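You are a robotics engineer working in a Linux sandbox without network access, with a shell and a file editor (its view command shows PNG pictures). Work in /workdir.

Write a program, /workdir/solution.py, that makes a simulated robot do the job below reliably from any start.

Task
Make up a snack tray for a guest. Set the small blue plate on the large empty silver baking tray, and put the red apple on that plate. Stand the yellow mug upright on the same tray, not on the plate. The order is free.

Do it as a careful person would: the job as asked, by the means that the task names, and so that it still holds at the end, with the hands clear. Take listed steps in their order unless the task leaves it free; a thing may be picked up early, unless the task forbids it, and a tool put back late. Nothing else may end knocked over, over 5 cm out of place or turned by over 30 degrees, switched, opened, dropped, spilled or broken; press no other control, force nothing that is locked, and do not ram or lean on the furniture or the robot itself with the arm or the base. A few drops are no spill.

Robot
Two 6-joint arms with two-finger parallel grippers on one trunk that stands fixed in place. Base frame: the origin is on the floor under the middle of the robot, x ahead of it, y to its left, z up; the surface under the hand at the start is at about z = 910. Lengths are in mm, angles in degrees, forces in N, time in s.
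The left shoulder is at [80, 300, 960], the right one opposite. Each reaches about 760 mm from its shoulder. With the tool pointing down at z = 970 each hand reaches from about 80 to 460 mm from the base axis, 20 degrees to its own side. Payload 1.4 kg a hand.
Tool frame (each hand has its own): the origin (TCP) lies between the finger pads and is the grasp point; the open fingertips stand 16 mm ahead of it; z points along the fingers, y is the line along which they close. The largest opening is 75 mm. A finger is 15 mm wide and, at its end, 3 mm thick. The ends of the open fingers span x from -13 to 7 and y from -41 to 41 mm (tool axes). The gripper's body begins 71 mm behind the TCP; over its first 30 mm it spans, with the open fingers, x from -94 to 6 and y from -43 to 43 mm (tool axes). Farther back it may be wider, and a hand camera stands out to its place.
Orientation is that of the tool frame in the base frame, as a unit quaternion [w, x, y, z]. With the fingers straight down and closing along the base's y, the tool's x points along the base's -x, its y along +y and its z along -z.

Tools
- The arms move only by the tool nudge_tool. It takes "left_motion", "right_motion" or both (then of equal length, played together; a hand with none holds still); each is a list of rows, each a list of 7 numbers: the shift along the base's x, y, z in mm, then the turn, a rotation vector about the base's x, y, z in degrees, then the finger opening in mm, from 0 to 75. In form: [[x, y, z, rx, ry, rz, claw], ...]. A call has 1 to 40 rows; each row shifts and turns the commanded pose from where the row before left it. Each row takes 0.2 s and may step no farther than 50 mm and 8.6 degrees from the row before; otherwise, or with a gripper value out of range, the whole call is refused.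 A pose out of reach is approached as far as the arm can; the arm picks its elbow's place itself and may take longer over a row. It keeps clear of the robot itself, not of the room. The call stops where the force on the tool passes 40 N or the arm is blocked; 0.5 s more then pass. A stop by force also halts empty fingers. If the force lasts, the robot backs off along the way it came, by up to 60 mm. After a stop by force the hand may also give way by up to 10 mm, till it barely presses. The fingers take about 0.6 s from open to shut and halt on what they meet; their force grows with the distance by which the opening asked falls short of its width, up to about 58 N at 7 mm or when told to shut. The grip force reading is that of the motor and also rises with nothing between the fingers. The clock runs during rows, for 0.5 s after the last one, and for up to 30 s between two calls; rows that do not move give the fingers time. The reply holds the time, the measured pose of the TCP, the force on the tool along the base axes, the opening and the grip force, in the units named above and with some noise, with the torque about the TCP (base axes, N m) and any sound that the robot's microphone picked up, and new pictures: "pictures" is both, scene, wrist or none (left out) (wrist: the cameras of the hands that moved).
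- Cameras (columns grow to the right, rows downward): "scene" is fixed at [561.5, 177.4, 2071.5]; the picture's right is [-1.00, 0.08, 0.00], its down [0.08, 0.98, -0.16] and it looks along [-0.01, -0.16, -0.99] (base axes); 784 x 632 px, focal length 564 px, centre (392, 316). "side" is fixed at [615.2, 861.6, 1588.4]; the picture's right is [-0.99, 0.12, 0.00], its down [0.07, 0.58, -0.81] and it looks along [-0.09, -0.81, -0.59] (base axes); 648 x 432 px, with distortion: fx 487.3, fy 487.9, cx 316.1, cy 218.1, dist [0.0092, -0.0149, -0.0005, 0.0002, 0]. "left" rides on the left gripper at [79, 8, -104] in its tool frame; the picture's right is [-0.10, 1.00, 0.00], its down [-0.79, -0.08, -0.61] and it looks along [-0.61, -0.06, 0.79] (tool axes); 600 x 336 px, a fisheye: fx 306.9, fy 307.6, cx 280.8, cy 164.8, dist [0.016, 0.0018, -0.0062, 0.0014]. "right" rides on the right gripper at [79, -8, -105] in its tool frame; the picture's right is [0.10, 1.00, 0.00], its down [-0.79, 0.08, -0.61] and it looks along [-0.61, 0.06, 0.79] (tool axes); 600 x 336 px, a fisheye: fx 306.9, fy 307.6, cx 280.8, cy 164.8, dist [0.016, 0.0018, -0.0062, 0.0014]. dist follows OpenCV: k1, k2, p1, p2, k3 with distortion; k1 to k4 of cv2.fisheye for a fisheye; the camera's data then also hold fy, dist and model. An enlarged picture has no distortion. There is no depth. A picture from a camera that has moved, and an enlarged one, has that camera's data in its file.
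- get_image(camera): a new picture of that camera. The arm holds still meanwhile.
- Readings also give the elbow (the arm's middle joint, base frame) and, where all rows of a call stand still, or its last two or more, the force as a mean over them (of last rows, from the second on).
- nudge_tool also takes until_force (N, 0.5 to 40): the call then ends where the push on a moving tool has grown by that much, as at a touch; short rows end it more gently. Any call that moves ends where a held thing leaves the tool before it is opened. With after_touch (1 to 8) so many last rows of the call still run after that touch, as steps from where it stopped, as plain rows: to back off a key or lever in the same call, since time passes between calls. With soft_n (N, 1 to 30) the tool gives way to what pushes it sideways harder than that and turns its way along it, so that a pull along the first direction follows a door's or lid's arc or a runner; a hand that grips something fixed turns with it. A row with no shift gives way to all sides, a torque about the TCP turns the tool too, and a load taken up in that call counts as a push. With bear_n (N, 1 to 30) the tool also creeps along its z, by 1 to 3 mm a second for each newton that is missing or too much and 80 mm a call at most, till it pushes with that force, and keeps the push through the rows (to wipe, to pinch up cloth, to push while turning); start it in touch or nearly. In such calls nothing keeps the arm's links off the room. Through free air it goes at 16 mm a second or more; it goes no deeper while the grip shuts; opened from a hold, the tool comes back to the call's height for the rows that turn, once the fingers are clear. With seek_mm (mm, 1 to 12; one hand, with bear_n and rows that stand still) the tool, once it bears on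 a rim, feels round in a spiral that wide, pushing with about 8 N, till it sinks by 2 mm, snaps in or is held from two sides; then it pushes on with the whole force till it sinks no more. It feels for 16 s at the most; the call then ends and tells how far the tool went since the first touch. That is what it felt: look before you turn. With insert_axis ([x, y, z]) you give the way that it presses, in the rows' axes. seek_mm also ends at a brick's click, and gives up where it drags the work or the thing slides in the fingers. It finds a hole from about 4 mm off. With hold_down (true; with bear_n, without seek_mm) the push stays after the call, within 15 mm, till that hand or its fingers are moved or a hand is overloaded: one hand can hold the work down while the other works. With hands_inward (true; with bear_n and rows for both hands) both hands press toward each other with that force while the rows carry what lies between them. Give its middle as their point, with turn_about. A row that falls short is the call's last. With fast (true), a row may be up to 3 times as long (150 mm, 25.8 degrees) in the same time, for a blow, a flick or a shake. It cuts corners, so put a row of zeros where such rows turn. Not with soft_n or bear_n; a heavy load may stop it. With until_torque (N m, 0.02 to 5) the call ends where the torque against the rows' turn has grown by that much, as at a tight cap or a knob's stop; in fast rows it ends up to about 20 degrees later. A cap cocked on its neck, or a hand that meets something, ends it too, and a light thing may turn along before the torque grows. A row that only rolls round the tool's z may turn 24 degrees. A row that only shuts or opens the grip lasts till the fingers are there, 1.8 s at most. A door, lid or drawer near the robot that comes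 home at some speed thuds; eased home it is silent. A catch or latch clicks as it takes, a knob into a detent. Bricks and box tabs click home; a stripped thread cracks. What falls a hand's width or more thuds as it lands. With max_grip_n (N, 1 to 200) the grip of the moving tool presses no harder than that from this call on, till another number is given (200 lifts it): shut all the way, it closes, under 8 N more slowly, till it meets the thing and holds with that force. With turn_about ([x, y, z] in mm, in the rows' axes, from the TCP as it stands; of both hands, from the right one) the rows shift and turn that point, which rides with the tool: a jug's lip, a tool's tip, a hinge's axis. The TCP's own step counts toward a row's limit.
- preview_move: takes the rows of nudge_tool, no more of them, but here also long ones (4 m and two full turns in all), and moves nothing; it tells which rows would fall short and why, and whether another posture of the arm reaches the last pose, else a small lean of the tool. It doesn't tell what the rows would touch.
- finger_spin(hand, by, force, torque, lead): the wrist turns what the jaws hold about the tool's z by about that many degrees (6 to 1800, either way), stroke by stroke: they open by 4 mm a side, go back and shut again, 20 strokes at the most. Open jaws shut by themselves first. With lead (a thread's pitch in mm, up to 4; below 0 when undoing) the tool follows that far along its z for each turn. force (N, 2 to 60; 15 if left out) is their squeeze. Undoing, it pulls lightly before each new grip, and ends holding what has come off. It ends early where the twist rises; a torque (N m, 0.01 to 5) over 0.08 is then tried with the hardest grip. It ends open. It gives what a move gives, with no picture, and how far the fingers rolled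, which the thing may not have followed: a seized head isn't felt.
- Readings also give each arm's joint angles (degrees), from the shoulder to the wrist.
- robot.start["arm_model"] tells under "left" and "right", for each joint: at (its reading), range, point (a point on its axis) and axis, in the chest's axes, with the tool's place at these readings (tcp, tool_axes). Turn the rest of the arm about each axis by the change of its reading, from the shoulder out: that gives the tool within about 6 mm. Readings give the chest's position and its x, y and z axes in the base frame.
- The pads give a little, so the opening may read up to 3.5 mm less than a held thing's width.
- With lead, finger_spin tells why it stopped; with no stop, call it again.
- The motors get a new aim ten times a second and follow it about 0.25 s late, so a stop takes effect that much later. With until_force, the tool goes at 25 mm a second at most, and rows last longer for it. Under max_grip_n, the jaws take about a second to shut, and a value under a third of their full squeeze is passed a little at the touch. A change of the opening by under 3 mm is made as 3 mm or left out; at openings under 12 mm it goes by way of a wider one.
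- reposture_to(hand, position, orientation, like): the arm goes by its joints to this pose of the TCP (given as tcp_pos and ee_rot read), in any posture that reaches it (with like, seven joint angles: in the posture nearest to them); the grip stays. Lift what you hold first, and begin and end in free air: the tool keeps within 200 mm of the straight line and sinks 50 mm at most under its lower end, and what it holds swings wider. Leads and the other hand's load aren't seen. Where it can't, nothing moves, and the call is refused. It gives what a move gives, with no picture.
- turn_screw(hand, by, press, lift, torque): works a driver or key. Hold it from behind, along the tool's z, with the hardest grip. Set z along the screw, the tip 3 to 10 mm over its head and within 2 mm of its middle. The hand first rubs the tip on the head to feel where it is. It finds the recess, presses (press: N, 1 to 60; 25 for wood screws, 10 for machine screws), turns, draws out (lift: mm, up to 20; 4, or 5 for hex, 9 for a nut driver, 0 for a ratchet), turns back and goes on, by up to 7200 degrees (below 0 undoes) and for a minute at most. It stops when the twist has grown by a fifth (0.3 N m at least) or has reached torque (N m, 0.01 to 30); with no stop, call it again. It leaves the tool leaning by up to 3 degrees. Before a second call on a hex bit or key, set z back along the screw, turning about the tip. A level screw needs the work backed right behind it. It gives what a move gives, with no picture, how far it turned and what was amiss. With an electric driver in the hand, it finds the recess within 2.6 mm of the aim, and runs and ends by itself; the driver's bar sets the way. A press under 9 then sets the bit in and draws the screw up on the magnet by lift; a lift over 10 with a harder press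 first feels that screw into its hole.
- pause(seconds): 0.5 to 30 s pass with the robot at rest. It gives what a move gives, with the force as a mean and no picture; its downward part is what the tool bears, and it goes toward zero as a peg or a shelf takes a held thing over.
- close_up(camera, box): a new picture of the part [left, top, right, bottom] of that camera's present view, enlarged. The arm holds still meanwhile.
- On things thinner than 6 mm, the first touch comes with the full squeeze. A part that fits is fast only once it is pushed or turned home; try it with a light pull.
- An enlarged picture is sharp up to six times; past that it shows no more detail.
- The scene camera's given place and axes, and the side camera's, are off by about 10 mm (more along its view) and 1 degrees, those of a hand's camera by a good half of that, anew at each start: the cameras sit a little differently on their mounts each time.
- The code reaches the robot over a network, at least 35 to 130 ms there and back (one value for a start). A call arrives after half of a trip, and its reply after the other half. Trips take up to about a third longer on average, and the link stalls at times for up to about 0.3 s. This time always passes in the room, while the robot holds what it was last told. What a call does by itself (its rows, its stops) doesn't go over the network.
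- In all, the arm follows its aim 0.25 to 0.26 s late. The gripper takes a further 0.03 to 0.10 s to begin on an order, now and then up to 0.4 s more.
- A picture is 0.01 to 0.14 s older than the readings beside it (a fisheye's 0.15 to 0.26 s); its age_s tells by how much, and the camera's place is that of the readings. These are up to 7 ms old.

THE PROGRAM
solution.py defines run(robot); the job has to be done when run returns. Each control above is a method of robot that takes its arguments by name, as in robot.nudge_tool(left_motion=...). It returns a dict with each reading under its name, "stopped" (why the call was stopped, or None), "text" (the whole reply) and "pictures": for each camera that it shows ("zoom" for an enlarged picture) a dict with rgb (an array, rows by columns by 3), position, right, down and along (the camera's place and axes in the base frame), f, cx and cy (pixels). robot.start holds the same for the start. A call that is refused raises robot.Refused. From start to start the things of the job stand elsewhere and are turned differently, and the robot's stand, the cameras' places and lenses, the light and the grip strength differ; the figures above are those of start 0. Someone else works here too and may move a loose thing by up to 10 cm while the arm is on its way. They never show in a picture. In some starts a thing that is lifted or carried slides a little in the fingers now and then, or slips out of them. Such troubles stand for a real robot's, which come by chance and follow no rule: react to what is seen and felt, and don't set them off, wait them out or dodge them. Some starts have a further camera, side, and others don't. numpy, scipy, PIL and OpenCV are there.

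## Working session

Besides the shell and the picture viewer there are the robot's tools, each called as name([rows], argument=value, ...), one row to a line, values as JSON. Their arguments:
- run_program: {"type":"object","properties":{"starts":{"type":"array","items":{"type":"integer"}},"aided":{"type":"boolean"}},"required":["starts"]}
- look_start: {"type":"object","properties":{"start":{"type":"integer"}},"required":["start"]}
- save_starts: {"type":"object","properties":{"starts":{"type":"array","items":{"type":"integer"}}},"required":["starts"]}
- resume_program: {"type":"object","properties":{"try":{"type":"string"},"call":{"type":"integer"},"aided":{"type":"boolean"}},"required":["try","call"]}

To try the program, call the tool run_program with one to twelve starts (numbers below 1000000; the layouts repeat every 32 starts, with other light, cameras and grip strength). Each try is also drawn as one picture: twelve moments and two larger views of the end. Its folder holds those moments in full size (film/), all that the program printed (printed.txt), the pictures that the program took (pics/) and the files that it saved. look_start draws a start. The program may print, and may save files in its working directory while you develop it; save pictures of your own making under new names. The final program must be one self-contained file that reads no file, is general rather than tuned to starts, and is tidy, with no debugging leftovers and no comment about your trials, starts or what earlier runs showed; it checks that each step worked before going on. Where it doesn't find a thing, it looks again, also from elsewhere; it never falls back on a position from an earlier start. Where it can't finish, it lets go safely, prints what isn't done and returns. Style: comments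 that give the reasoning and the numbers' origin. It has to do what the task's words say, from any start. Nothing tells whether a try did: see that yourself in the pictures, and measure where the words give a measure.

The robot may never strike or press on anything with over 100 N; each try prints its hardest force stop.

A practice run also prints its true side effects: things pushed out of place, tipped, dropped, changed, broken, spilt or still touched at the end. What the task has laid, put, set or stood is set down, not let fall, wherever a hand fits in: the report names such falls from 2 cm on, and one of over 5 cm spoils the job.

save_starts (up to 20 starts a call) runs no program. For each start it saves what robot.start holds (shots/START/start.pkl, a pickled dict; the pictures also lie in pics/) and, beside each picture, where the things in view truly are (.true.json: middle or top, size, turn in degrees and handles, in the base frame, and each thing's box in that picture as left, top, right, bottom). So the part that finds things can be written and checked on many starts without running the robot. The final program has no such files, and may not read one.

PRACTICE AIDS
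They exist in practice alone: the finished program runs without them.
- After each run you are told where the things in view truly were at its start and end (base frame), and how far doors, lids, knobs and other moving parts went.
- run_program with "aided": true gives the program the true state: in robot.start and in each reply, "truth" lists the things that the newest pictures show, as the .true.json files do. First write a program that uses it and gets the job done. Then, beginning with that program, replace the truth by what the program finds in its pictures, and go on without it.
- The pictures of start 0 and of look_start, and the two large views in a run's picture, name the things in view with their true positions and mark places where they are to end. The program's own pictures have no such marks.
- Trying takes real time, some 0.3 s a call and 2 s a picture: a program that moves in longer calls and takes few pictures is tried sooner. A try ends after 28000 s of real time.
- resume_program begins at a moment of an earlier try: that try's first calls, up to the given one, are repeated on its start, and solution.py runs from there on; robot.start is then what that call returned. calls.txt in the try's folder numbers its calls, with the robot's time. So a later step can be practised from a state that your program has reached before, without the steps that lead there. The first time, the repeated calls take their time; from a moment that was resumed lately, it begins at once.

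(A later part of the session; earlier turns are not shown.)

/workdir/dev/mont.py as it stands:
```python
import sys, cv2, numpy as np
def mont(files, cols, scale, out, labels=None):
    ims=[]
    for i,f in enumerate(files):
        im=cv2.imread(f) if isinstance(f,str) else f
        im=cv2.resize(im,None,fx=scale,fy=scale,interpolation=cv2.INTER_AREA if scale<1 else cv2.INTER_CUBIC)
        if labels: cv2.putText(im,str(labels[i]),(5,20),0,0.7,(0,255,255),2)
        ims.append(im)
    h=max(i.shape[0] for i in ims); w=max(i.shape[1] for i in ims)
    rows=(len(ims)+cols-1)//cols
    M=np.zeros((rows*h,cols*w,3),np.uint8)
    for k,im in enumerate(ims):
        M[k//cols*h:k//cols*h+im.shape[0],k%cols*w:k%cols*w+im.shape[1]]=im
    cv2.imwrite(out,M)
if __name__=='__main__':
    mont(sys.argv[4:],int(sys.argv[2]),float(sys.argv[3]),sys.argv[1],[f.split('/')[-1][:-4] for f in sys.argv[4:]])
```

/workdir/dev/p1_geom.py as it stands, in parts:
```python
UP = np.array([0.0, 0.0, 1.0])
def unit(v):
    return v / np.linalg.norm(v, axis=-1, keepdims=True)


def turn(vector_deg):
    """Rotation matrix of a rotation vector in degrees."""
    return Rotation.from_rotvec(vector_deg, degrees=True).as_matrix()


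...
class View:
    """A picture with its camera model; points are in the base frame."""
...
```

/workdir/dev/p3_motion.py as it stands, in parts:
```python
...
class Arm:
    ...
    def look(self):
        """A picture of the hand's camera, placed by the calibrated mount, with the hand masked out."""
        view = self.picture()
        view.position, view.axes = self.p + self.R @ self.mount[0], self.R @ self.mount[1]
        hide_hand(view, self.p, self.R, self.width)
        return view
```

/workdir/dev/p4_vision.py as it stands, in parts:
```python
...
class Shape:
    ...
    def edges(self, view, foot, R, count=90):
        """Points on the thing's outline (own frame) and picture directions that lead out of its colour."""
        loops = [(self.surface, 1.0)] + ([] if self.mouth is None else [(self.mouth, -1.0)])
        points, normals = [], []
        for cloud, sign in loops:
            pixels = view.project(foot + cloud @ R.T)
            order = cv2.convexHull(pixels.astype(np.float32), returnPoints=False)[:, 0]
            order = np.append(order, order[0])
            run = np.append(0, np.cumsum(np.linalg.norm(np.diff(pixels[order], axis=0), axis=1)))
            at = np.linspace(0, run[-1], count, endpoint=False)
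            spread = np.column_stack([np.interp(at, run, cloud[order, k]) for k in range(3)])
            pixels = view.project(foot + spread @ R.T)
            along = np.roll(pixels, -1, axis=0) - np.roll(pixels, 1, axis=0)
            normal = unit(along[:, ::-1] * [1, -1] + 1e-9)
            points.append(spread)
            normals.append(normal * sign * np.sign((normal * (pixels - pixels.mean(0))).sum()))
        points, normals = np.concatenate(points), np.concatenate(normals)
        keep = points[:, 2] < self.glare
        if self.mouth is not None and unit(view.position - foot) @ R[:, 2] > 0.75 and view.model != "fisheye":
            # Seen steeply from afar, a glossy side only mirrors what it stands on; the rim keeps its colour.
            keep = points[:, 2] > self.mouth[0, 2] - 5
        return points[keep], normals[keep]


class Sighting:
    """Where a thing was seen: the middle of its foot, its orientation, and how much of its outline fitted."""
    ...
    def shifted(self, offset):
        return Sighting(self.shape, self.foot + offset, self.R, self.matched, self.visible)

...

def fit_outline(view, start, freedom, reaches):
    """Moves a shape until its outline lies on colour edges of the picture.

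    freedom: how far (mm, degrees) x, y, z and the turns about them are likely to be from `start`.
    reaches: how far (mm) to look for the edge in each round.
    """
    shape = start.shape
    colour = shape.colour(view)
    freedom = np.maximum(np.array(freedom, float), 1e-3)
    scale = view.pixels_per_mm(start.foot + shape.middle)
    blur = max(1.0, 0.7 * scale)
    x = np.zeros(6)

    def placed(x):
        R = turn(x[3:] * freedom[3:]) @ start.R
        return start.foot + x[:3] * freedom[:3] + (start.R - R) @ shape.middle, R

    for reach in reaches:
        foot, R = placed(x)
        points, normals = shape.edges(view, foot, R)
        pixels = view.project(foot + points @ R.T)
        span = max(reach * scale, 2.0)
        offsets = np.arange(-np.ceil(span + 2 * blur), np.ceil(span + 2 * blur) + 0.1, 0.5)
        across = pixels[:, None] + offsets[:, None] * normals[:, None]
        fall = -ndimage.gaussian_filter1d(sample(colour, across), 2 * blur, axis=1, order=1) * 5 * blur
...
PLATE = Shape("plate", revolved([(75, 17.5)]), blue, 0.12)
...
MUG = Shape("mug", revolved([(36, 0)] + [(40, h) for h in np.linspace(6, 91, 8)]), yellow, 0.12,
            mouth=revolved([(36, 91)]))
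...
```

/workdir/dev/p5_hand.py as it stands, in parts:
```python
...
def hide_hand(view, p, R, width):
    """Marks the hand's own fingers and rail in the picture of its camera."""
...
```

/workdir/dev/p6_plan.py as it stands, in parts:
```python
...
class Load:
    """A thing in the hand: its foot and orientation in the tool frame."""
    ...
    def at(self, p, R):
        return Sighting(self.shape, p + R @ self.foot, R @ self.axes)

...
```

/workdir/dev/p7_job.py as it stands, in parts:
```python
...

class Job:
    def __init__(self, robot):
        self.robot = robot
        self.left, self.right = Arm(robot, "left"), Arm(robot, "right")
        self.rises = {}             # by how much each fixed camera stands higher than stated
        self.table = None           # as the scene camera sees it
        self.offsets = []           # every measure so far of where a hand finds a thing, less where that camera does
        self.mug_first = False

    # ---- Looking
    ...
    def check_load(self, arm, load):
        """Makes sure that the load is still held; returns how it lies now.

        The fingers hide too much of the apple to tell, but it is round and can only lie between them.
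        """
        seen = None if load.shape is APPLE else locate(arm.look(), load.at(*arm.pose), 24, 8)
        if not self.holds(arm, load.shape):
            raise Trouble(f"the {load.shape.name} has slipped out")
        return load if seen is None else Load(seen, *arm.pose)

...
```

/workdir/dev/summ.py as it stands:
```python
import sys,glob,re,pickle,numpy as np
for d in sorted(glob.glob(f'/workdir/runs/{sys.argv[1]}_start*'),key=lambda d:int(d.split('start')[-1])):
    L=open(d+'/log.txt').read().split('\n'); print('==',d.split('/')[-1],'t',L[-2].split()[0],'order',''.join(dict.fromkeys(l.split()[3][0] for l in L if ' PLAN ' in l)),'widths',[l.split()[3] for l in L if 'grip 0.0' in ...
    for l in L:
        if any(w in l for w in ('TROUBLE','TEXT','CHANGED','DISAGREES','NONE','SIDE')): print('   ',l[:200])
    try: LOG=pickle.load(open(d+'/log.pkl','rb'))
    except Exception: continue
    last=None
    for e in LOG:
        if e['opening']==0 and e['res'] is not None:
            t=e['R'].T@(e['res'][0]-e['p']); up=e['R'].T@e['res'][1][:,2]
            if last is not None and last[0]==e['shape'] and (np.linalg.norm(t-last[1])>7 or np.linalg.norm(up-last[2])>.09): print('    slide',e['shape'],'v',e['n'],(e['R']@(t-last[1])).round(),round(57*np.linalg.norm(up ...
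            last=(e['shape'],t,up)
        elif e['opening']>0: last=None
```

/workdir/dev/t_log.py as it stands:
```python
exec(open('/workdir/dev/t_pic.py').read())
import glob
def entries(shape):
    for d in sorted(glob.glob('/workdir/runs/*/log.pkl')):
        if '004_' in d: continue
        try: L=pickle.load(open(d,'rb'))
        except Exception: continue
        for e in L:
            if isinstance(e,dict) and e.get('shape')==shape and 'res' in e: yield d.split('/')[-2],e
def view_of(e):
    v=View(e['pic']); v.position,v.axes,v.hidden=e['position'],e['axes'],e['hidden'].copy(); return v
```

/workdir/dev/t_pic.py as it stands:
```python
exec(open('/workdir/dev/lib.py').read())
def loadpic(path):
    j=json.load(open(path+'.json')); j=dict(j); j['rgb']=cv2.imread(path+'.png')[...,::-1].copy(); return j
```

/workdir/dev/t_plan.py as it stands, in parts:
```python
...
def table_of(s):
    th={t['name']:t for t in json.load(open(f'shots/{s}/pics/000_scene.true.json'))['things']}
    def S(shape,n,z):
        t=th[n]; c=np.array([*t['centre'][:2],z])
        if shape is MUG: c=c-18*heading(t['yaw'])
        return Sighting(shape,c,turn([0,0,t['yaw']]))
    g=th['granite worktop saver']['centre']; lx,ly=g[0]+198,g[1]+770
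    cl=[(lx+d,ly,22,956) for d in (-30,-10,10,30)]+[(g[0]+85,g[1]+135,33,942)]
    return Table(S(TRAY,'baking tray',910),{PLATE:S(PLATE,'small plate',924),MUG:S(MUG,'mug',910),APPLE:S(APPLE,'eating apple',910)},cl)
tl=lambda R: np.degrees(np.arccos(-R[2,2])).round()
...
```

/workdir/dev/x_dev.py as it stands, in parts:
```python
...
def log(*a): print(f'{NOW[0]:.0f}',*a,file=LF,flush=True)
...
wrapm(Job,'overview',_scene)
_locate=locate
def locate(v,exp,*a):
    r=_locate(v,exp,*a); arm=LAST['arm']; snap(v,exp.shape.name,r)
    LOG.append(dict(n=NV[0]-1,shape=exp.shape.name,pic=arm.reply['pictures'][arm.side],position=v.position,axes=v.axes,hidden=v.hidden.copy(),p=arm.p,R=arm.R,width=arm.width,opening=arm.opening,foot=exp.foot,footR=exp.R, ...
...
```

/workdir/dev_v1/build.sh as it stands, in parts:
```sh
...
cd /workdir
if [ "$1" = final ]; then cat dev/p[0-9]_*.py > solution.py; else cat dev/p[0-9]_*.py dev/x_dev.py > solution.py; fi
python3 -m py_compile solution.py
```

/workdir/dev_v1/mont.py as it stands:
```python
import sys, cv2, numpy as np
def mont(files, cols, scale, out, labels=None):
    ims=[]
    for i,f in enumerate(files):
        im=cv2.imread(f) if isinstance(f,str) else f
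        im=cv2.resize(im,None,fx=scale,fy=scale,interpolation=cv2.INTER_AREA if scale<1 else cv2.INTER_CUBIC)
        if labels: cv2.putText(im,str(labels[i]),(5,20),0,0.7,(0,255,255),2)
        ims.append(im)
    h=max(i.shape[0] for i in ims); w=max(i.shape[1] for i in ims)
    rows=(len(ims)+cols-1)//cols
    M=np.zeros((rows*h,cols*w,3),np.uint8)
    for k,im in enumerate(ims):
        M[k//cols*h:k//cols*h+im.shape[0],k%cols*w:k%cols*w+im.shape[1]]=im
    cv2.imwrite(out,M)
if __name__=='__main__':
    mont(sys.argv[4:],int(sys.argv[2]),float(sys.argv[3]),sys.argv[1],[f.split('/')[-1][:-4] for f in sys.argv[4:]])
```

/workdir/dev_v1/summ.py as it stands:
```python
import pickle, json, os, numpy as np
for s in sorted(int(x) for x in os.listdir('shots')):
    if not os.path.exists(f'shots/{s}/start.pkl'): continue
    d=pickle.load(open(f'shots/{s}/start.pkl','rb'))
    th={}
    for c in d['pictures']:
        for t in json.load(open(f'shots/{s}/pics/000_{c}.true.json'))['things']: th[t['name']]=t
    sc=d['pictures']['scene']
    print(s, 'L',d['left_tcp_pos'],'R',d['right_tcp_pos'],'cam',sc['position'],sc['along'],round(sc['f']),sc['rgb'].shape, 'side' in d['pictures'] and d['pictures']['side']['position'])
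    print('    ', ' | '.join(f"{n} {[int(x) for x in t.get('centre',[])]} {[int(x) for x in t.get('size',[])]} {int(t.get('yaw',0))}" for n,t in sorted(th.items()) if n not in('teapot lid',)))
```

```bash
cd /workdir; python3 dev/summ.py 015; grep -n -B14 -A22 "TROUBLE" runs/015_start127/log.txt | cut -c1-210
```

```text
== 015_start96 t 204 order pma widths ['3.4', '8.4', '62.4'] surveys 5
    26 TROUBLE the plate has moved
== 015_start99 t 176 order pma widths ['3.8', '7.9', '63.4'] surveys 4
    52  v9 locate plate NONE T[589. 136. 965.] tilt4 yaw124
    slide plate v 7 [ 9. -4. -4.] 2
    slide plate v 8 [ 8.  1. -3.] 2
== 015_start101 t 191 order pma widths ['3.5', '8.3', '64.6'] surveys 4
    slide plate v 8 [ 23.   6. -21.] 7
    slide plate v 9 [ 18.   3. -15.] 5
== 015_start103 t 181 order pma widths ['3.5', '4.9', '65.1'] surveys 4
== 015_start106 t 181 order pma widths ['3.4', '8.2', '63.2'] surveys 4
    44  v7 locate plate NONE T[527. -59. 964.] tilt3 yaw36
    53  v9 locate plate NONE T[549. 197. 938.] tilt3 yaw59
== 015_start108 t 187 order pma widths ['5.6', '8.8', '63.6'] surveys 4
== 015_start110 t 223 order pma widths ['3.4', '10.6', '64.4'] surveys 5
    31 TROUBLE the plate has moved
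    slide mug v 21 [ 5. -8.  3.] 5
== 015_start115 t 192 order pma widths ['5.5', '9.6', '64.7'] surveys 5
    133 v19 CHANGED tray [628.4 -10.9 910. ] 1 m1.00 | plate [640.8  22.6 914. ] m0.93 | mug [507.5 -20.6 914. ] m0.86 h65 | apple [494.2 276.  910. ] m1.00
    136  v20 locate apple NONE T[477. 275. 940.] tilt0 yaw21
    136 TROUBLE the apple is not where it was
== 015_start123 t 196 order pma widths ['5.0', '8.0', '62.8'] surveys 4
== 015_start127 t 214 order pma widths ['3.4', '8.2', '65.7', '65.9'] surveys 5
    151    TEXT ['stopped in row 2 (left hand): the held thing left the tool; the commanded pose is now the measured one']
    151 TROUBLE the left arm stopped: stopped in row 2 (left hand): the held thing left the tool; the commanded pose is now the measured one
    153    TEXT ['stopped in row 1 (left hand): the held thing left the tool; the commanded pose is now the measured one']
    153 TROUBLE the left arm stopped: stopped in row 1 (left hand): the held thing left the tool; the commanded pose is now the measured one
    slide plate v 7 [-3. -6.  3.] 4
    slide mug v 16 [ 9. -6. -1.] 8
52-122    move 16 to [ 222.7  393.8 1064.5] tilt 34.0 err [-1.6  1.1  4. ] zmax 1104.0
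53-122 v17 SURVEY tray [602.2  21.3 910. ] 11 m0.97 | plate [638.6  55.1 914. ] m0.87 | mug [495.9  -5.6 914. ] m0.86 h-60 | apple [620.9 342.4 910. ] m1.00 clutter 120
54-122 PLAN left apple mug_first False cost 0.44 1.04 tilt 52.0 yaw 2 y [-0.  1.  0.]
55-130    move 14 to [ 579.6  316.8 1027.5] tilt 51.0 err [ 0.4 -3.5 -4.8] zmax 1097.0
56-133  v18 locate apple [650.7 348.8 927.4] d [-0.5 29.6  5.4] up [-0.  0.] m0.98 v1.00 tool [ 5.5 32.4 97. ] w74.5 T[646. 348. 940.] tilt0 yaw117
57-133    offset [29.8  6.4 17.4] 
58-133 PLAN left apple mug_first False cost 0.5 0.84 tilt 55.0 yaw 5 y [0.  1.  0.1]
59-137    settle [ 576.5  342.9 1009.1] err [ 0.4 -0.3 -3.5] [ 0.2 -0.1 -0.5] sag [-0.1 -0.4 -0.2  0.3  0.1 -0.2]
60-137  v19 locate apple [650.4 351.7 928.9] d [-0.3  2.9  1.5] up [-0.  0.] m0.94 v1.00 tool [-3.1  4.  87.6] w74.5 T[646. 348. 940.] tilt0 yaw117
61-140  v20 locate apple [648.5 351.3 927. ] d [-1.8 -0.3 -2. ] up [-0.  0.] m0.95 v1.00 tool [ 2.2 -0.7 52.5] w74.5 T[646. 348. 940.] tilt0 yaw117
62-142  v21 locate apple [646.5 351.2 926.4] d [-2.1 -0.1 -0.6] up [0. 0.] m0.83 v1.00 tool [ 1.4 -0.4 26.9] w74.5 T[646. 348. 940.] tilt0 yaw117
63-142    offset [25.6  8.8 16.4] 
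64-147    grip 0.0 65.7 29.9 [641.9 350.9 961.6]
65-151    TEXT ['stopped in row 2 (left hand): the held thing left the tool; the commanded pose is now the measured one']
66:151 TROUBLE the left arm stopped: stopped in row 2 (left hand): the held thing left the tool; the commanded pose is now the measured one
67-151   LOWER to [646.1 350.4 934.7] tilt 56.0 yaw 4
68-153    TEXT ['stopped in row 1 (left hand): the held thing left the tool; the commanded pose is now the measured one']
69:153 TROUBLE the left arm stopped: stopped in row 1 (left hand): the held thing left the tool; the commanded pose is now the measured one
70-154    grip 75.0 75.0 0.1 [650.1 350.6 999.1]
71-160    move 14 to [ 222.7  393.8 1064.5] tilt 34.0 err [-2.6 -0.7  0.9] zmax 1092.0
72-160 v22 SURVEY tray [602.1  21.4 910. ] 11 m0.91 | plate [638.6  55.1 914. ] m0.87 | mug [495.9  -5.6 914. ] m0.86 h-60 | apple [615.9 348.9 910. ] m1.00 clutter 121
73-160 PLAN left apple mug_first False cost 0.5 0.74 tilt 55.0 yaw 6 y [0.  1.  0.1]
74-168    move 13 to [ 567.5  350.5 1028.1] tilt 55.0 err [-0.2 -3.7 -0.3] zmax 1088.0
75-170  v23 locate apple [648.7 354.6 928.3] d [ 7.2 -3.   1.9] up [-0.  0.] m0.97 v1.00 tool [  9.6  -2.1 107.1] w75.0 T[641. 355. 940.] tilt0 yaw130
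76-170    offset [32.8  5.8 18.3] 
77-170 PLAN left apple mug_first False cost 0.5 0.98 tilt 55.0 yaw 5 y [0.  1.  0.1]
78-176  v24 locate apple [645.5 358.  927.9] d [-3.2  3.3 -0.4] up [-0.  0.] m0.98 v1.00 tool [ 1.1  5.5 86. ] w75.0 T[641. 355. 940.] tilt0 yaw130
79-179  v25 locate apple [642.9 358.1 928.3] d [-2.6  0.1  0.4] up [0. 0.] m0.94 v1.00 tool [ 1.6 -1.1 51. ] w75.0 T[641. 355. 940.] tilt0 yaw130
80-182  v26 locate apple [641.9 357.  926.2] d [-1.1 -1.1 -2.1] up [0. 0.] m0.88 v1.00 tool [ 0.4 -0.7 27.4] w75.0 T[641. 355. 940.] tilt0 yaw130
81-182    offset [25.9  8.1 16.2] 
82-185    grip 0.0 65.9 28.3 [638.  357.2 959.4]
83-191    move 8 to [643.2 262.  985.3] tilt 56.0 err [-2.4 -1.5  4.1] zmax 985.0
84-194    move 8 to [647.5 164.8 997.3] tilt 55.0 err [0.8 0.  0.8] zmax 997.0
85-194    bearings [25.  -0.3 16.2]
86-198    move 9 to [ 653.4   60.8 1005.3] tilt 54.0 err [-0.4  0.2 -6.9] zmax 1005.0
87-198    bearings [25.3 -3.6 16.2]
88-203    settle [653.8  57.6 991.3] err [ 1.4 -1.5  3.2] [-0.2 -0.4  0.1] sag [ 0.1 -0.3 -0.1 -0.7 -0.5  0. ]
89-203   LOWER to [653.8  57.6 969.3] tilt 55.0 yaw -43
90-207      down [977.1, 971.8, 971.1, 971.0]
91-208    grip 75.0 74.7 0.1 [654.6  57.8 970.1]
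```

```bash
cd /workdir; for s in 101 106 99; do echo $s; sed -n '/grip 0.0/,/grip 20.0/p' runs/015_start$s/log.txt | head -20 | sed '/grip 20.0/q' | cut -c1-200; done; python3 dev/mont.py view/a.png 3 1 runs/015_start101/v0[789]_plate.jpg runs/015_start106/v0[789]_plate.jpg runs/015_start99/v0[789]_plate.jpg
```

```text
101
33    grip 0.0 3.5 51.1 [ 440.1 -322.5  949. ]
36  v5 locate plate [ 507.6 -336.7  953. ] d [-0.2 -2.   0.3] up [-0.9  1.4] m0.98 v0.54 tool [-7.5 31.7 61.9] w3.4 T[ 512. -345.  956.] tilt0 yaw-165
39    move 9 to [ 460.7 -218.8  961.5] tilt 61.0 err [ 0.8 -2.7  0.9] zmax 961.0
40  v6 locate plate [ 528.5 -222.1  942.8] d [-3.1 -0.2  0.7] up [-0.4  0.8] m0.96 v0.52 tool [-7.5 30.8 59. ] w3.4 T[ 538. -231.  946.] tilt0 yaw-155
43    move 10 to [ 484.2 -115.7  980.2] tilt 60.0 err [-1.1  0.9 -1.6] zmax 980.0
44  v7 locate plate [ 549.8 -107.6  960. ] d [ 0.1 -5.3 -0.2] up [0.2 2.6] m0.88 v0.54 tool [-11.9  30.   58. ] w3.4 T[ 561. -110.  963.] tilt1 yaw-143
46    move 9 to [505.4  -7.  975.6] tilt 61.0 err [0.3 0.2 1. ] zmax 976.0
47  v8 locate plate [592.4  19.6 936.4] d [ 23.3   6.2 -21.3] up [ 5.9 -1.8] m0.66 v0.59 tool [-19.5  23.2  90. ] w3.4 T[581.  12. 960.] tilt2 yaw-132
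47    bearings [ 3.  19.   6.2]
51    move 9 to [524.2 102.7 987.2] tilt 63.0 err [-0.8 -1.7  0.3] zmax 987.0
52  v9 locate plate [628.1 135.5 935.6] d [ 18.3   3.3 -15. ] up [7.7 1.5] m0.54 v0.62 tool [-26.6  17.8 113.5] w3.4 T[597. 125. 973.] tilt3 yaw-128
52    bearings [23.8 19.1  6.2]
56   LOWER to [522.8  99.  965.2] tilt 67.0 yaw 30
66      down [983.3, 981.2, 972.0, 968.5, 961.7, 955.7, 950.3, 944.0, 938.4, 937.5, 936.8]
67    grip 20.0 20.3 0.1 [527.  102.9 938.7]
106
33    grip 0.0 3.4 57.3 [ 423.9 -306.9  947.6]
36  v5 locate plate [ 495.  -316.4  954.2] d [1.2 0.5 0.4] up [-2.9  5.7] m1.00 v0.61 tool [-3.1 32.7 62.3] w3.4 T[ 497. -319.  961.] tilt5 yaw13
40    move 11 to [ 440.2 -191.8  960.3] tilt 60.0 err [ 0.8 -0.5 -3.6] zmax 966.0
40  v6 locate plate [ 512.  -186.7  935.9] d [ 0.5 -1.1 -0. ] up [-2.   4.6] m0.96 v0.60 tool [-4.2 32.9 62.6] w3.4 T[ 514. -190.  942.] tilt4 yaw24
43    move 11 to [456.5 -75.1 980.2] tilt 59.0 err [ 0.1 -0.4  0.2] zmax 980.0
44  v7 locate plate NONE T[527. -59. 964.] tilt3 yaw36
47    move 10 to [472.2  41.5 976.2] tilt 59.0 err [-1.8 -0.3  1.2] zmax 976.0
48  v8 locate plate [533.9  76.  955.8] d [ 1.2  0.5 -0.1] up [-1.5  0.7] m0.52 v0.62 tool [-4.4 33.4 63.6] w3.4 T[536.  71. 958.] tilt2 yaw48
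48    bearings [-19.   15.8   3.6]
52    move 11 to [489.  156.  960.9] tilt 58.0 err [ 1.2 -0.2  0.6] zmax 969.0
53  v9 locate plate NONE T[549. 197. 938.] tilt3 yaw59
53    bearings [-21.6  18.7   3.6]
56   LOWER to [486.7 158.6 940.9] tilt 58.0 yaw 46
63      down [956.9, 950.9, 949.4, 946.7, 945.5, 943.4, 942.6, 941.8]
64    grip 20.0 20.4 0.1 [493.2 164.6 942.7]
99
33    grip 0.0 3.8 59.1 [ 448.4 -318.1  933.7]
37  v5 locate plate [ 517.4 -325.8  933.9] d [2.6 1.  1.2] up [2.9 6.8] m1.00 v0.54 tool [-1.6 31.5 63.8] w3.8 T[ 513. -329.  962.] tilt7 yaw95
40    move 10 to [ 472.3 -209.8  944.9] tilt 57.0 err [-0.7  0.6 -2.9] zmax 952.0
41  v6 locate plate [ 543.5 -206.9  915.4] d [ 2.1 -0.7 -0.8] up [2.3 5.8] m1.00 v0.56 tool [-2.3 31.9 65.9] w3.8 T[ 538. -208.  945.] tilt5 yaw103
43    move 10 to [ 495.6 -101.1  961.7] tilt 58.0 err [-0.1 -0.5 -0.8] zmax 962.0
44  v7 locate plate [576.  -92.7 931. ] d [ 9.3 -3.9 -4.4] up [0.7 5.5] m1.00 v0.58 tool [-7.8 32.8 75.1] w3.8 T[561. -89. 964.] tilt2 yaw111
47    move 9 to [514.5   7.5 966.3] tilt 59.0 err [-0.2  1.2  1.5] zmax 966.0
48  v8 locate plate [601.5  30.6 936.2] d [ 8.5  1.4 -3.1] up [-1.8  2.6] m0.59 v0.60 tool [-9.7 34.5 83.4] w3.8 T[577.  32. 971.] tilt2 yaw118
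48    bearings [ 49.9 -14.4 -19.6]
52    move 9 to [528.6 105.6 963.8] tilt 59.0 err [-0.7 -0.8  2.1] zmax 964.0
52  v9 locate plate NONE T[589. 136. 965.] tilt4 yaw124
52    bearings [ 52.2 -12.2 -19.6]
57   LOWER to [530.9 107.8 927.8] tilt 59.0 yaw 31
62      down [942.7, 935.9, 930.6, 927.0, 926.0, 925.1]
63    grip 20.0 19.8 0.0 [535.5 110.1 927.9]
```

View /workdir/view/a.png

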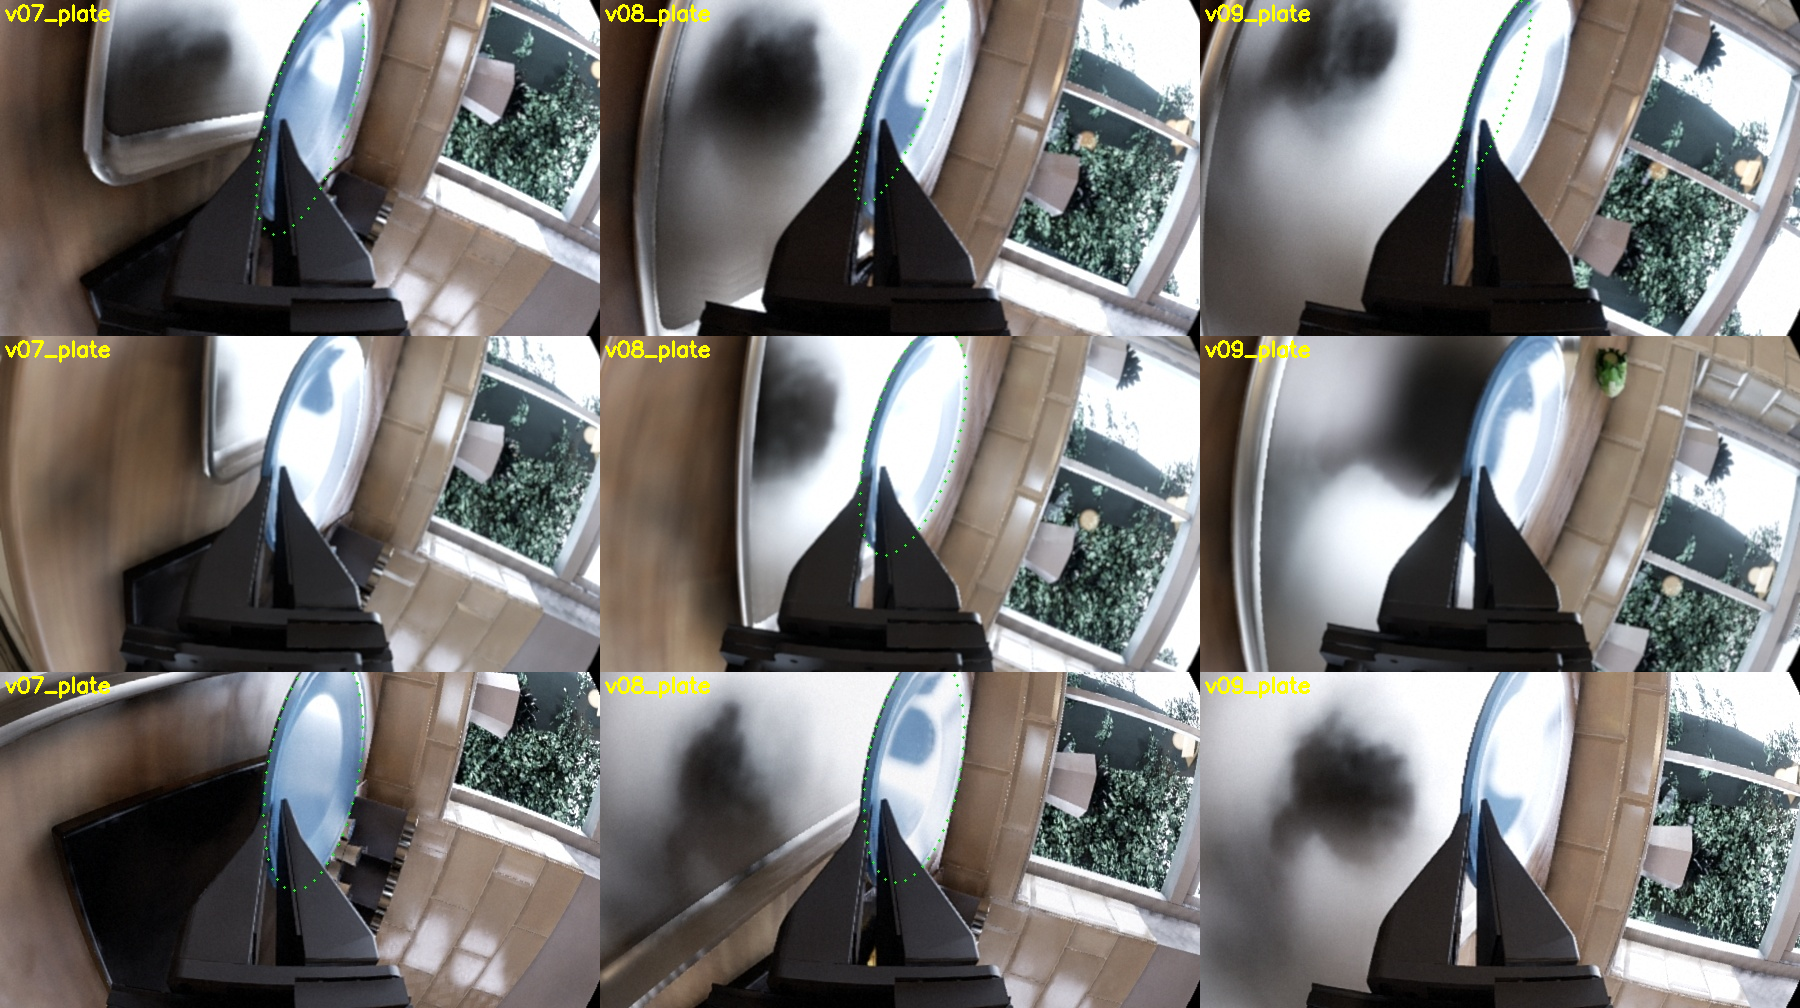

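```bash
cd /workdir; python3 - <<'E'
def sub(f,a,b):
    s=open('dev/'+f).read(); assert s.count(a)==1,(f,a,s.count(a)); open('dev/'+f,'w').write(s.replace(a,b))
V='p4_vision.py'
sub(V,'def fit_outline(view, start, freedom, reaches):','def fit_outline(view, start, freedom, reaches, pivot=None):')
sub(V,'''    reaches: how far (mm) to look for the edge in each round.
''','''    reaches: how far (mm) to look for the edge in each round.
    pivot: the point about which it turns, if not its middle.
''')
sub(V,'''    x = np.zeros(6)

    def placed(x):
        R = turn(x[3:] * freedom[3:]) @ start.R
        return start.foot + x[:3] * freedom[:3] + (start.R - R) @ shape.middle, R
''','''    pivot = start.foot + start.R @ shape.middle if pivot is None else pivot
    x = np.zeros(6)

    def placed(x):
        change = turn(x[3:] * freedom[3:])
        return pivot + x[:3] * freedom[:3] + change @ (start.foot - pivot), change @ start.R
''')
E
cat > /tmp/t3.py <<'E'
exec(open('/workdir/dev/t_log.py').read())
N={'mug':'mug','plate':'small plate'}
def seqs(shape):
    for d in sorted(glob.glob('/workdir/runs/00[79]*/log.pkl')+glob.glob('/workdir/runs/015*/log.pkl')):
        L=[e for e in pickle.load(open(d,'rb')) if e['shape']==shape.name and e['width']<16 and np.linalg.norm(e['foot']-e['p'])<125 and not(shape is PLATE and e['args'] and np.isscalar(e['args'][0]) and e['args'][0]>100)]
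        if L: yield d.split('/')[-2],L
def held_fit(v,held,p,R):
    fits=[fit_outline(v,held.shifted(s*unit(R[:,2]-UP)),[2,2,2,5,5,0],(8,5,4,3,3),p) for s in ((0,) if held.shape is PLATE else (0,10,20))]
    return max(fits,key=lambda f:f.matched-0.003*np.linalg.norm(f.foot-held.foot))
for shape in (PLATE,MUG):
  for d,L in seqs(shape):
    e=L[0]; load=Load(Sighting(shape,e['foot'],e['footR']),e['p'],e['R']); o=d[1:3]+d[9:]; l0=load
    for e in L:
        v=View(e['pic']); v.position,v.axes=e['position'],e['axes']; hide_hand(v,e['p'],e['R'],e['width'])
        f=held_fit(v,load.at(e['p'],e['R']),e['p'],e['R'])
        if f.matched>=.75: load=Load(f,e['p'],e['R'])
        t=e['truth'][N[shape.name]]
        o+=f" |{(f.foot-l0.at(e['p'],e['R']).foot).round().astype(int)} {f.tilt:.0f}/{t['tilt']} m{f.matched*100:.0f}"
    print(o.replace('[ ','[').replace('  ',' '))
E
python3 /tmp/t3.py
```

```text
071 |[2 -1 4] 4/4 m71 |[2 0 3] 3/5 m100
072 |[1 -1 2] 4/4 m100 |[2 0 1] 0/1 m100
073 |[1 -1 0] 4/2 m100 |[1 1 -1] 1/2 m100
074 |[1 2 -1] 4/4 m100 |[-1 2 -2] 1/1 m100
075 |[0 -3 1] 2/1 m100 |[2 -2 1] 1/4 m91
076 |[1 -2 8] 11/5 m100 |[3 1 8] 0/6 m100
077 |[2 1 2] 9/7 m100 |[1 3 1] 0/3 m100
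078 |[1 4 5] 4/4 m62 |[0 0 0] 5/6 m100
091 |[1 0 0] 5/4 m98 |[1 -3 0] 7/2 m95 |[1 3 3] 2/0 m96 |[-1 2 -2] 6/2 m74
0914 |[0 0 1] 1/1 m100 |[0 0 1] 1/1 m100 |[1 0 1] 1/1 m100 |[1 0 1] 0/1 m88 |[1 0 1] 0/1 m84
0916 |[0 2 -4] 7/6 m100 |[0 2 -4] 5/4 m100 |[-1 3 -4] 2/3 m100 |[-1 3 -3] 0/4 m100
092 |[0 -1 1] 1/2 m100 |[0 -2 1] 0/2 m100 |[1 -2 0] 0/2 m98 |[2 -1 1] 0/1 m97 |[2 -1 1] 0/1 m95
0921 |[1 0 2] 6/3 m98 |[1 -1 1] 4/2 m100 |[2 -1 1] 3/3 m89 |[2 -1 2] 1/3 m47 |[3 -1 1] 2/5 m61
094 |[0 0 1] 6/6 m100 |[1 1 1] 5/5 m100 |[1 0 1] 4/4 m100 |[1 1 1] 3/3 m90 |[1 1 0] 4/4 m85
096 |[0 1 0] 6/4 m100 |[0 0 0] 5/2 m100 |[0 4 -2] 4/2 m100 |[-1 4 -1] 2/2 m92 |[-2 2 -1] 1/4 m96
099 |[1 1 1] 7/7 m96 |[1 2 1] 5/5 m100 |[1 2 2] 4/3 m96 |[0 2 1] 1/1 m50 |[0 2 1] 0/1 m66
15101 |[0 -1 0] 2/0 m100 |[-1 -2 0] 1/0 m96 |[0 -6 0] 2/1 m90 |[2 -5 3] 4/2 m46 |[1 -3 0] 4/3 m90
15103 |[0 0 -1] 4/4 m100 |[0 -1 -1] 2/2 m92 |[0 -1 -1] 3/1 m94 |[2 -3 1] 2/2 m90 |[2 -2 -1] 2/4 m100
15106 |[0 1 1] 6/5 m100 |[0 0 1] 5/4 m96 |[0 -1 -2] 3/3 m48 |[1 0 1] 2/2 m54 |[1 -1 1] 1/3 m46
15108 |[1 0 0] 4/2 m100 |[1 1 0] 3/1 m100 |[2 0 0] 3/0 m100 |[1 1 0] 2/2 m100 |[1 1 0] 0/3 m95
15110 |[0 -1 2] 2/2 m100 |[1 0 2] 2/1 m85 |[2 -1 2] 0/0 m95 |[2 -4 1] 2/0 m89 |[3 -1 2] 2/2 m76
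15115 |[2 1 1] 4/1 m100 |[1 -2 1] 2/0 m88 |[2 -1 0] 3/2 m89 |[3 0 0] 2/2 m88 |[3 1 0] 0/2 m78
15123 |[1 0 -1] 2/1 m100 |[1 1 -1] 2/1 m100 |[1 1 0] 2/2 m81 |[0 1 -2] 3/3 m100
15127 |[0 -2 1] 6/2 m100 |[0 -1 1] 4/1 m100 |[0 -1 -1] 2/2 m76 |[0 -1 -2] 4/8 m96
1596 |[1 1 3] 2/3 m100 |[0 -2 2] 3/2 m95 |[1 -2 2] 2/2 m97 |[2 -1 3] 0/1 m92 |[1 1 3] 0/1 m100
1599 |[1 0 2] 7/7 m100 |[2 1 1] 6/5 m100 |[3 -2 0] 6/2 m96 |[3 0 1] 2/2 m59 |[3 -1 2] 2/4 m40
071 |[-2 0 0] 5/2 m90 |[1 1 1] 1/6 m78
072 |[-1 -4 5] 3/4 m84 |[-5 12 -21] 14/17 m87
073 |[0 -3 4] 3/3 m84 |[-2 -4 4] 1/2 m79
074 |[4 4 1] 3/3 m82 |[4 0 1] 1/2 m82
075 |[0 2 3] 5/2 m82 |[10 5 -1] 3/4 m81
076 |[-4 -2 2] 5/3 m84 |[-5 1 3] 1/2 m74
077 |[-2 0 0] 5/2 m87 |[3 1 -1] 1/4 m81
078 |[-1 -3 3] 1/3 m85 |[-1 -4 3] 2/2 m86
091 |[-1 -1 0] 7/3 m88 |[-2 -1 0] 5/2 m83 |[-1 -2 0] 4/2 m71 |[-2 -2 0] 3/3 m68 |[0 -5 -1] 2/6 m79
0914 |[1 0 2] 1/2 m83 |[3 -1 2] 0/2 m84 |[3 -5 2] 2/3 m86
0916 |[2 0 1] 5/0 m64 |[-3 2 1] 2/2 m69 |[0 1 2] 1/2 m68 |[0 0 2] 0/3 m67
092 |[ 5  4 -20] 5/1 m72 |[ 6  4 -20] 6/1 m71 |[5 2 5] 6/2 m65 |[11 -3 -21] 5/4 m68
0921 |[-2 -4 3] 5/4 m84 |[-3 -4 3] 3/2 m76 |[-5 -3 3] 2/0 m79 |[-4 -1 3] 1/2 m80
094 |[1 4 1] 2/3 m82 |[2 2 1] 1/2 m80 |[4 1 0] 0/2 m87
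096 |[-4 4 -9] 1/2 m80 |[-3  4 -12] 1/3 m79 |[-1  4 -12] 1/3 m83
099 |[-7 0 0] 4/2 m75 |[-3 0 0] 5/2 m68 |[3 -1 1] 7/3 m74 |[6 -1 1] 7/2 m77 |[9 -2 -1] 4/4 m72
15101 |[1 -1 3] 3/1 m79 |[5 0 2] 2/1 m81 |[7 -4 1] 0/1 m83 |[5 -7 2] 2/2 m79
15103 |[-2 2 3] 5/2 m80 |[-1 2 3] 4/2 m80 |[2 3 2] 3/2 m80 |[2 2 2] 1/2 m83 |[3 1 2] 0/3 m81
15106 |[ 1  1 -11] 2/2 m83 |[ 8  3 -14] 4/3 m84 |[ 7 -1 -13] 5/4 m86 |[ 7 -4 -15] 7/5 m89
15108 |[-2 -2 1] 7/1 m89 |[-2 -1 1] 5/2 m78 |[0 1 1] 4/3 m73 |[-1 0 1] 2/5 m78 |[0 -1 1] 1/7 m82
15110 |[2 -2 0] 2/3 m71 |[2 -4 -2] 2/3 m66 |[1 -4 -2] 2/3 m70 |[3 -8 0] 3/5 m70
15115 |[-2 -5 1] 2/1 m71 |[-1 -5 1] 1/1 m68 |[0 -5 1] 1/2 m69 |[0 -6 1] 1/3 m67
15123 |[-3 1 1] 1/1 m71 |[-3 1 2] 0/1 m72 |[-2 2 2] 0/0 m77 |[-3 2 1] 1/1 m78
15127 |[-1 1 0] 2/1 m75 |[-1 1 0] 3/1 m73 |[0 1 0] 2/2 m77 |[8 -8 -6] 6/2 m85
1596 |[-2 -1 2] 2/1 m74 |[0 1 2] 1/2 m72 |[1 -1 2] 1/3 m80 |[3 -3 2] 2/4 m78
1599 |[-1 -4 7] 3/3 m81 |[-3 -4 7] 2/3 m71 |[-4 -4 7] 1/2 m69 |[-3 -4 7] 1/1 m76
```

```bash
cd /workdir; python3 - <<'E'
s=open('/tmp/t3.py').read()
a=s.index('def held_fit'); b=s.index('for shape in (PLATE,MUG)')
s=s[:a]+'''def held_fit(v,held,p,R):
    global ms
    fits=[fit_outline(v,held.shifted(s*unit(R[:,2]-UP)),[2,2,2,5,5,0],(8,5,4,3,3),p) for s in (0,10,20)]
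    ms='/'.join(f'{f.matched*100:.0f}' for f in fits)
    b=max(fits,key=lambda f:f.matched)
    return b if b.matched>fits[0].matched+0.15 else fits[0]
'''+s[b:].replace('(PLATE,MUG)','(MUG,)').replace("m{f.matched*100:.0f}","m{ms}")
open('/tmp/t3.py','w').write(s)
E
python3 /tmp/t3.py; ls runs/007_start2/*mug*
```

```text
071 |[-2 0 0] 5/2 m90/87/30 |[1 1 1] 1/6 m78/74/28
072 |[-1 -4 5] 3/4 m84/35/48 |[-5 12 -21] 14/17 m37/24/87
073 |[0 -3 4] 3/3 m84/60/30 |[-2 -4 4] 1/2 m79/72/18
074 |[4 4 1] 3/3 m82/81/20 |[4 0 1] 1/2 m82/82/13
075 |[0 2 3] 5/2 m82/23/45 |[2 2 2] 2/4 m78/81/23
076 |[-4 -2 2] 5/3 m84/62/32 |[-5 1 3] 1/2 m74/71/28
077 |[-2 0 0] 5/2 m87/85/27 |[1 1 0] 1/4 m79/81/17
078 |[-1 -3 3] 1/3 m85/31/46 |[-1 -4 3] 2/2 m86/81/27
091 |[-1 -1 0] 7/3 m88/85/33 |[-2 -1 0] 5/2 m83/83/25 |[-2 -1 0] 4/2 m69/71/20 |[-2 -2 0] 3/3 m68/66/19 |[0 -2 0] 2/6 m78/79/25
0914 |[1 0 2] 1/2 m83/34/49 |[3 -1 2] 0/2 m84/80/29 |[3 -5 2] 2/3 m86/83/30
0916 |[2 0 1] 5/0 m64/51/25 |[-3 2 1] 2/2 m69/64/23 |[0 1 2] 1/2 m68/41/23 |[0 0 2] 0/3 m67/37/27
092 |[4 3 4] 7/1 m58/52/72 |[4 2 5] 7/1 m66/49/71 |[5 2 5] 6/2 m65/39/67 |[5 0 5] 6/4 m63/40/68
0921 |[-2 -4 3] 5/4 m84/38/51 |[-3 -4 3] 3/2 m74/76/31 |[-5 -3 3] 2/0 m79/79/30 |[-4 -1 3] 1/2 m80/68/36
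094 |[1 4 1] 2/3 m82/49/23 |[2 2 1] 1/2 m80/78/17 |[4 1 0] 0/2 m87/83/17
096 |[-4 4 -9] 1/2 m80/79/69 |[-3  4 -12] 0/3 m78/79/31 |[-1  5 -12] 1/3 m81/83/29
099 |[-7 0 0] 4/2 m75/38/36 |[-3 0 0] 5/2 m68/41/36 |[3 -1 1] 7/3 m74/62/26 |[6 -1 1] 7/2 m77/72/35 |[9 -2 -1] 4/4 m72/67/30
15101 |[1 -1 3] 3/1 m79/24/30 |[5 0 2] 2/1 m81/76/29 |[7 -4 1] 0/1 m83/79/23 |[5 -7 2] 2/2 m79/74/22
15103 |[-2 2 3] 5/2 m80/22/28 |[-1 2 3] 4/2 m80/79/22 |[2 3 2] 3/2 m80/79/19 |[2 2 2] 1/2 m83/83/20 |[3 1 2] 0/3 m81/80/11
15106 |[ 1  1 -11] 2/2 m83/82/82 |[ 5  2 -13] 4/3 m77/84/16 |[ 6 -1 -13] 5/4 m85/85/15 |[ 7 -4 -15] 7/5 m89/86/18
15108 |[-2 -2 1] 7/1 m89/31/27 |[-2 -1 1] 5/2 m78/49/30 |[0 1 1] 4/3 m73/45/29 |[-1 0 1] 2/5 m78/46/31 |[0 -1 1] 1/7 m82/77/31
15110 |[2 -3 0] 2/3 m71/71/52 |[2 -4 -2] 2/3 m66/62/67 |[1 -4 -2] 2/3 m70/67/43 |[-1 -9 0] 4/5 m59/70/40
15115 |[-2 -5 1] 2/1 m71/26/46 |[-1 -5 1] 1/1 m68/63/50 |[0 -5 1] 1/2 m69/45/45 |[0 -6 1] 1/3 m67/66/38
15123 |[-3 1 1] 1/1 m71/37/56 |[-3 1 2] 0/1 m72/36/57 |[-2 2 2] 0/0 m77/38/54 |[-2 3 2] 1/1 m75/78/35
15127 |[-1 1 0] 2/1 m75/70/28 |[-1 1 0] 3/1 m73/48/26 |[0 1 0] 2/2 m77/47/36 |[5 7 0] 8/2 m75/85/29
1596 |[-2 -1 2] 2/1 m74/24/50 |[0 1 2] 1/2 m72/29/56 |[1 -1 2] 1/3 m80/28/50 |[3 -3 2] 2/4 m78/76/29
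1599 |[-1 -4 7] 3/3 m81/37/48 |[-3 -4 7] 2/3 m71/69/31 |[-4 -4 7] 1/2 m69/62/17 |[-3 -4 7] 1/1 m76/70/17
runs/007_start2/v15_mug.jpg
runs/007_start2/v16_mug.jpg
runs/007_start2/v17_mug.jpg
runs/007_start2/v18_mug.jpg
runs/007_start2/v19_mug.jpg
```

```bash
cd /workdir; python3 - <<'E'
def sub(f,a,b):
    s=open('dev/'+f).read(); assert s.count(a)==1,(f,a,s.count(a)); open('dev/'+f,'w').write(s.replace(a,b))
J='p7_job.py'
sub(J,'''class Job:
''','''def locate_held(view, held, p, R):
    """A held thing as the hand's camera sees it, or None: it can only turn about the grip or slide down the pads."""
    down = unit(R[2, 1] * R[:, 1] - UP)
    fits = [fit_outline(view, held.shifted(slide * down), [2, 2, 2, 5, 5, 0], (8, 5, 4, 3, 3), p) for slide in (0, 10, 20)]
    # Glare and the mug's stripes give edges too, so a slide has to fit clearly better, and any fit well.
    best = max(fits, key=lambda fit: fit.matched + 0.15 * (fit is fits[0]))
    return best if best.matched >= 0.75 else None


class Job:
''')
sub(J,'locate(arm.look(), load.at(*arm.pose), 24, 8)','locate_held(arm.look(), load.at(*arm.pose), *arm.pose)')
sub('x_dev.py','''_locate=locate
def locate(v,exp,*a):
    r=_locate(v,exp,*a);''','''_locate,_locate_held=locate,locate_held
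def locate(v,exp,*a): return _logged(_locate,v,exp,*a)
def locate_held(v,exp,*a): return _logged(_locate_held,v,exp,*a)
def _logged(f,v,exp,*a):
    r=f(v,exp,*a);''')
s=open('/tmp/t3.py').read()
a=s.index('def held_fit'); b=s.index('for shape in (MUG,)')
s=s[:a]+'''for shape in (PLATE,MUG):
  for d,L in seqs(shape):
    e=L[0]; load=Load(Sighting(shape,e['foot'],e['footR']),e['p'],e['R']); o=d[1:3]+d[9:]; l0=load; big=0
    for e in L:
        v=View(e['pic']); v.position,v.axes=e['position'],e['axes']; hide_hand(v,e['p'],e['R'],e['width'])
        f=locate_held(v,load.at(e['p'],e['R']),e['p'],e['R'])
        if f is None: o+=' |-'; continue
        load=Load(f,e['p'],e['R']); t=e['truth'][N[shape.name]]; dd=f.foot-l0.at(e['p'],e['R']).foot; big=max(big,np.linalg.norm(dd))
        o+=f" |{dd.round().astype(int)} {f.tilt:.0f}/{t['tilt']} m{f.matched*100:.0f}"
    if big>8: print(shape.name,o.replace('[ ','[').replace('  ',' '))
'''
open('/tmp/t3.py','w').write(s)
E
python3 /tmp/t3.py; grep -B8 -A3 "TROUBLE" runs/015_start115/log.txt | cut -c1-220; grep -B6 -A3 "TROUBLE" runs/015_start96/log.txt | cut -c1-220
```

```text
plate 076 |[1 -2 8] 11/5 m100 |[3 1 8] 0/6 m100
mug 072 |[-1 -4 5] 3/4 m84 |[-5 13 -21] 14/17 m87
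mug 096 |[-4 4 -9] 1/2 m80 |[-3  4 -12] 0/3 m78 |[-1  5 -12] 1/3 m81
mug 15101 |[1 -1 3] 3/1 m79 |[5 0 2] 2/1 m81 |[7 -4 1] 0/1 m83 |[5 -7 2] 2/2 m79
mug 15106 |[ 1  1 -11] 2/2 m83 |[ 5  2 -13] 4/3 m77 |[ 6 -1 -13] 5/4 m85 |[ 7 -4 -15] 7/5 m89
mug 15127 |- |- |[0 1 0] 2/2 m77 |[5 7 0] 8/2 m75
mug 1599 |[-1 -4 7] 3/3 m81 |- |- |[-3 -4 7] 1/1 m76
117      down [1017.5, 1012.1, 1005.9, 1005.5, 1004.6]
118    grip 40.0 39.5 0.1 [ 506.5  -67.8 1003.8]
125    move 20 to [ 222.4  393.8 1064.3] tilt 34.0 err [ 1.5 -1.5  8.9] zmax 1117.0
125 v18 SURVEY tray [628.4 -10.9 910. ] 1 m1.00 | plate [640.8  22.6 914. ] m0.93 | mug [507.5 -20.6 914. ] m0.86 h65 | apple [554.4 254.5 910. ] m1.00 clutter 133
125 PLAN left apple mug_first False cost 0.44 1.34 tilt 52.0 yaw -7 y [0.1 1.  0. ]
133    move 13 to [ 496.8  250.1 1025.1] tilt 52.0 err [-0.6  5.5 -1.9] zmax 1084.0
133 v19 CHANGED tray [628.4 -10.9 910. ] 1 m1.00 | plate [640.8  22.6 914. ] m0.93 | mug [507.5 -20.6 914. ] m0.86 h65 | apple [494.2 276.  910. ] m1.00
136  v20 locate apple NONE T[477. 275. 940.] tilt0 yaw21
136 TROUBLE the apple is not where it was
137    grip 75.0 74.6 0.1 [ 496.   255.6 1022.8]
141    move 10 to [ 222.4  393.8 1064.3] tilt 33.0 err [-0.9  0.5  0.7] zmax 1069.0
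141 v21 SURVEY tray [628.4 -10.9 910. ] 1 m1.00 | plate [640.8  22.6 914. ] m0.93 | mug [507.5 -20.5 914. ] m0.86 h65 | apple [471.  284.7 910. ] m1.00 clutter 132
17    move 17 to [ 410.  -337.4 1006.3] tilt 59.0 err [ 1.   2.5 -3.1] zmax 1066.0
20  v1 locate plate [ 558.4 -350.   907.3] d [  6.5   9.6 -16.7] up [1.8 0.1] m1.00 v0.79 tool [  1.3   8.3 167.9] w20.4 T[ 557. -352.  934.] tilt0 yaw-14
20    offset [  6.5   9.6 -16.7] 
20 PLAN right plate mug_first True cost 0.0 0.7 tilt 60.0 yaw -6 y [ 0.5 -0.   0.9]
22  v2 locate plate [ 556.4 -348.9  908.5] d [-1.9  1.1  1.2] up [2.2 0.4] m1.00 v0.82 tool [ -0.5  33.2 144.8] w20.4 T[ 557. -352.  934.] tilt0 yaw-14
26  v3 locate plate [ 504.8 -395.   910. ] d [-51.7 -46.2   1.5] up [2.2 1.2] m1.00 v0.47 tool [-56.    9.   61.4] w20.4 T[ 497. -397.  934.] tilt0 yaw-27
26 TROUBLE the plate has moved
27    grip 20.0 20.4 0.1 [ 454.5 -333.   951.8]
34    move 17 to [ 222.8 -393.9 1064.4] tilt 33.0 err [-0.8 -0.6 -1.4] zmax 1064.0
34 v4 SURVEY tray [639.7 106.9 910. ] 1 m0.97 | plate [ 490.8 -403.7  924. ] m0.74 | mug [464.7 401.4 910. ] m0.79 h160 | apple [568.3 359.7 910. ] m0.97 clutter 130
```

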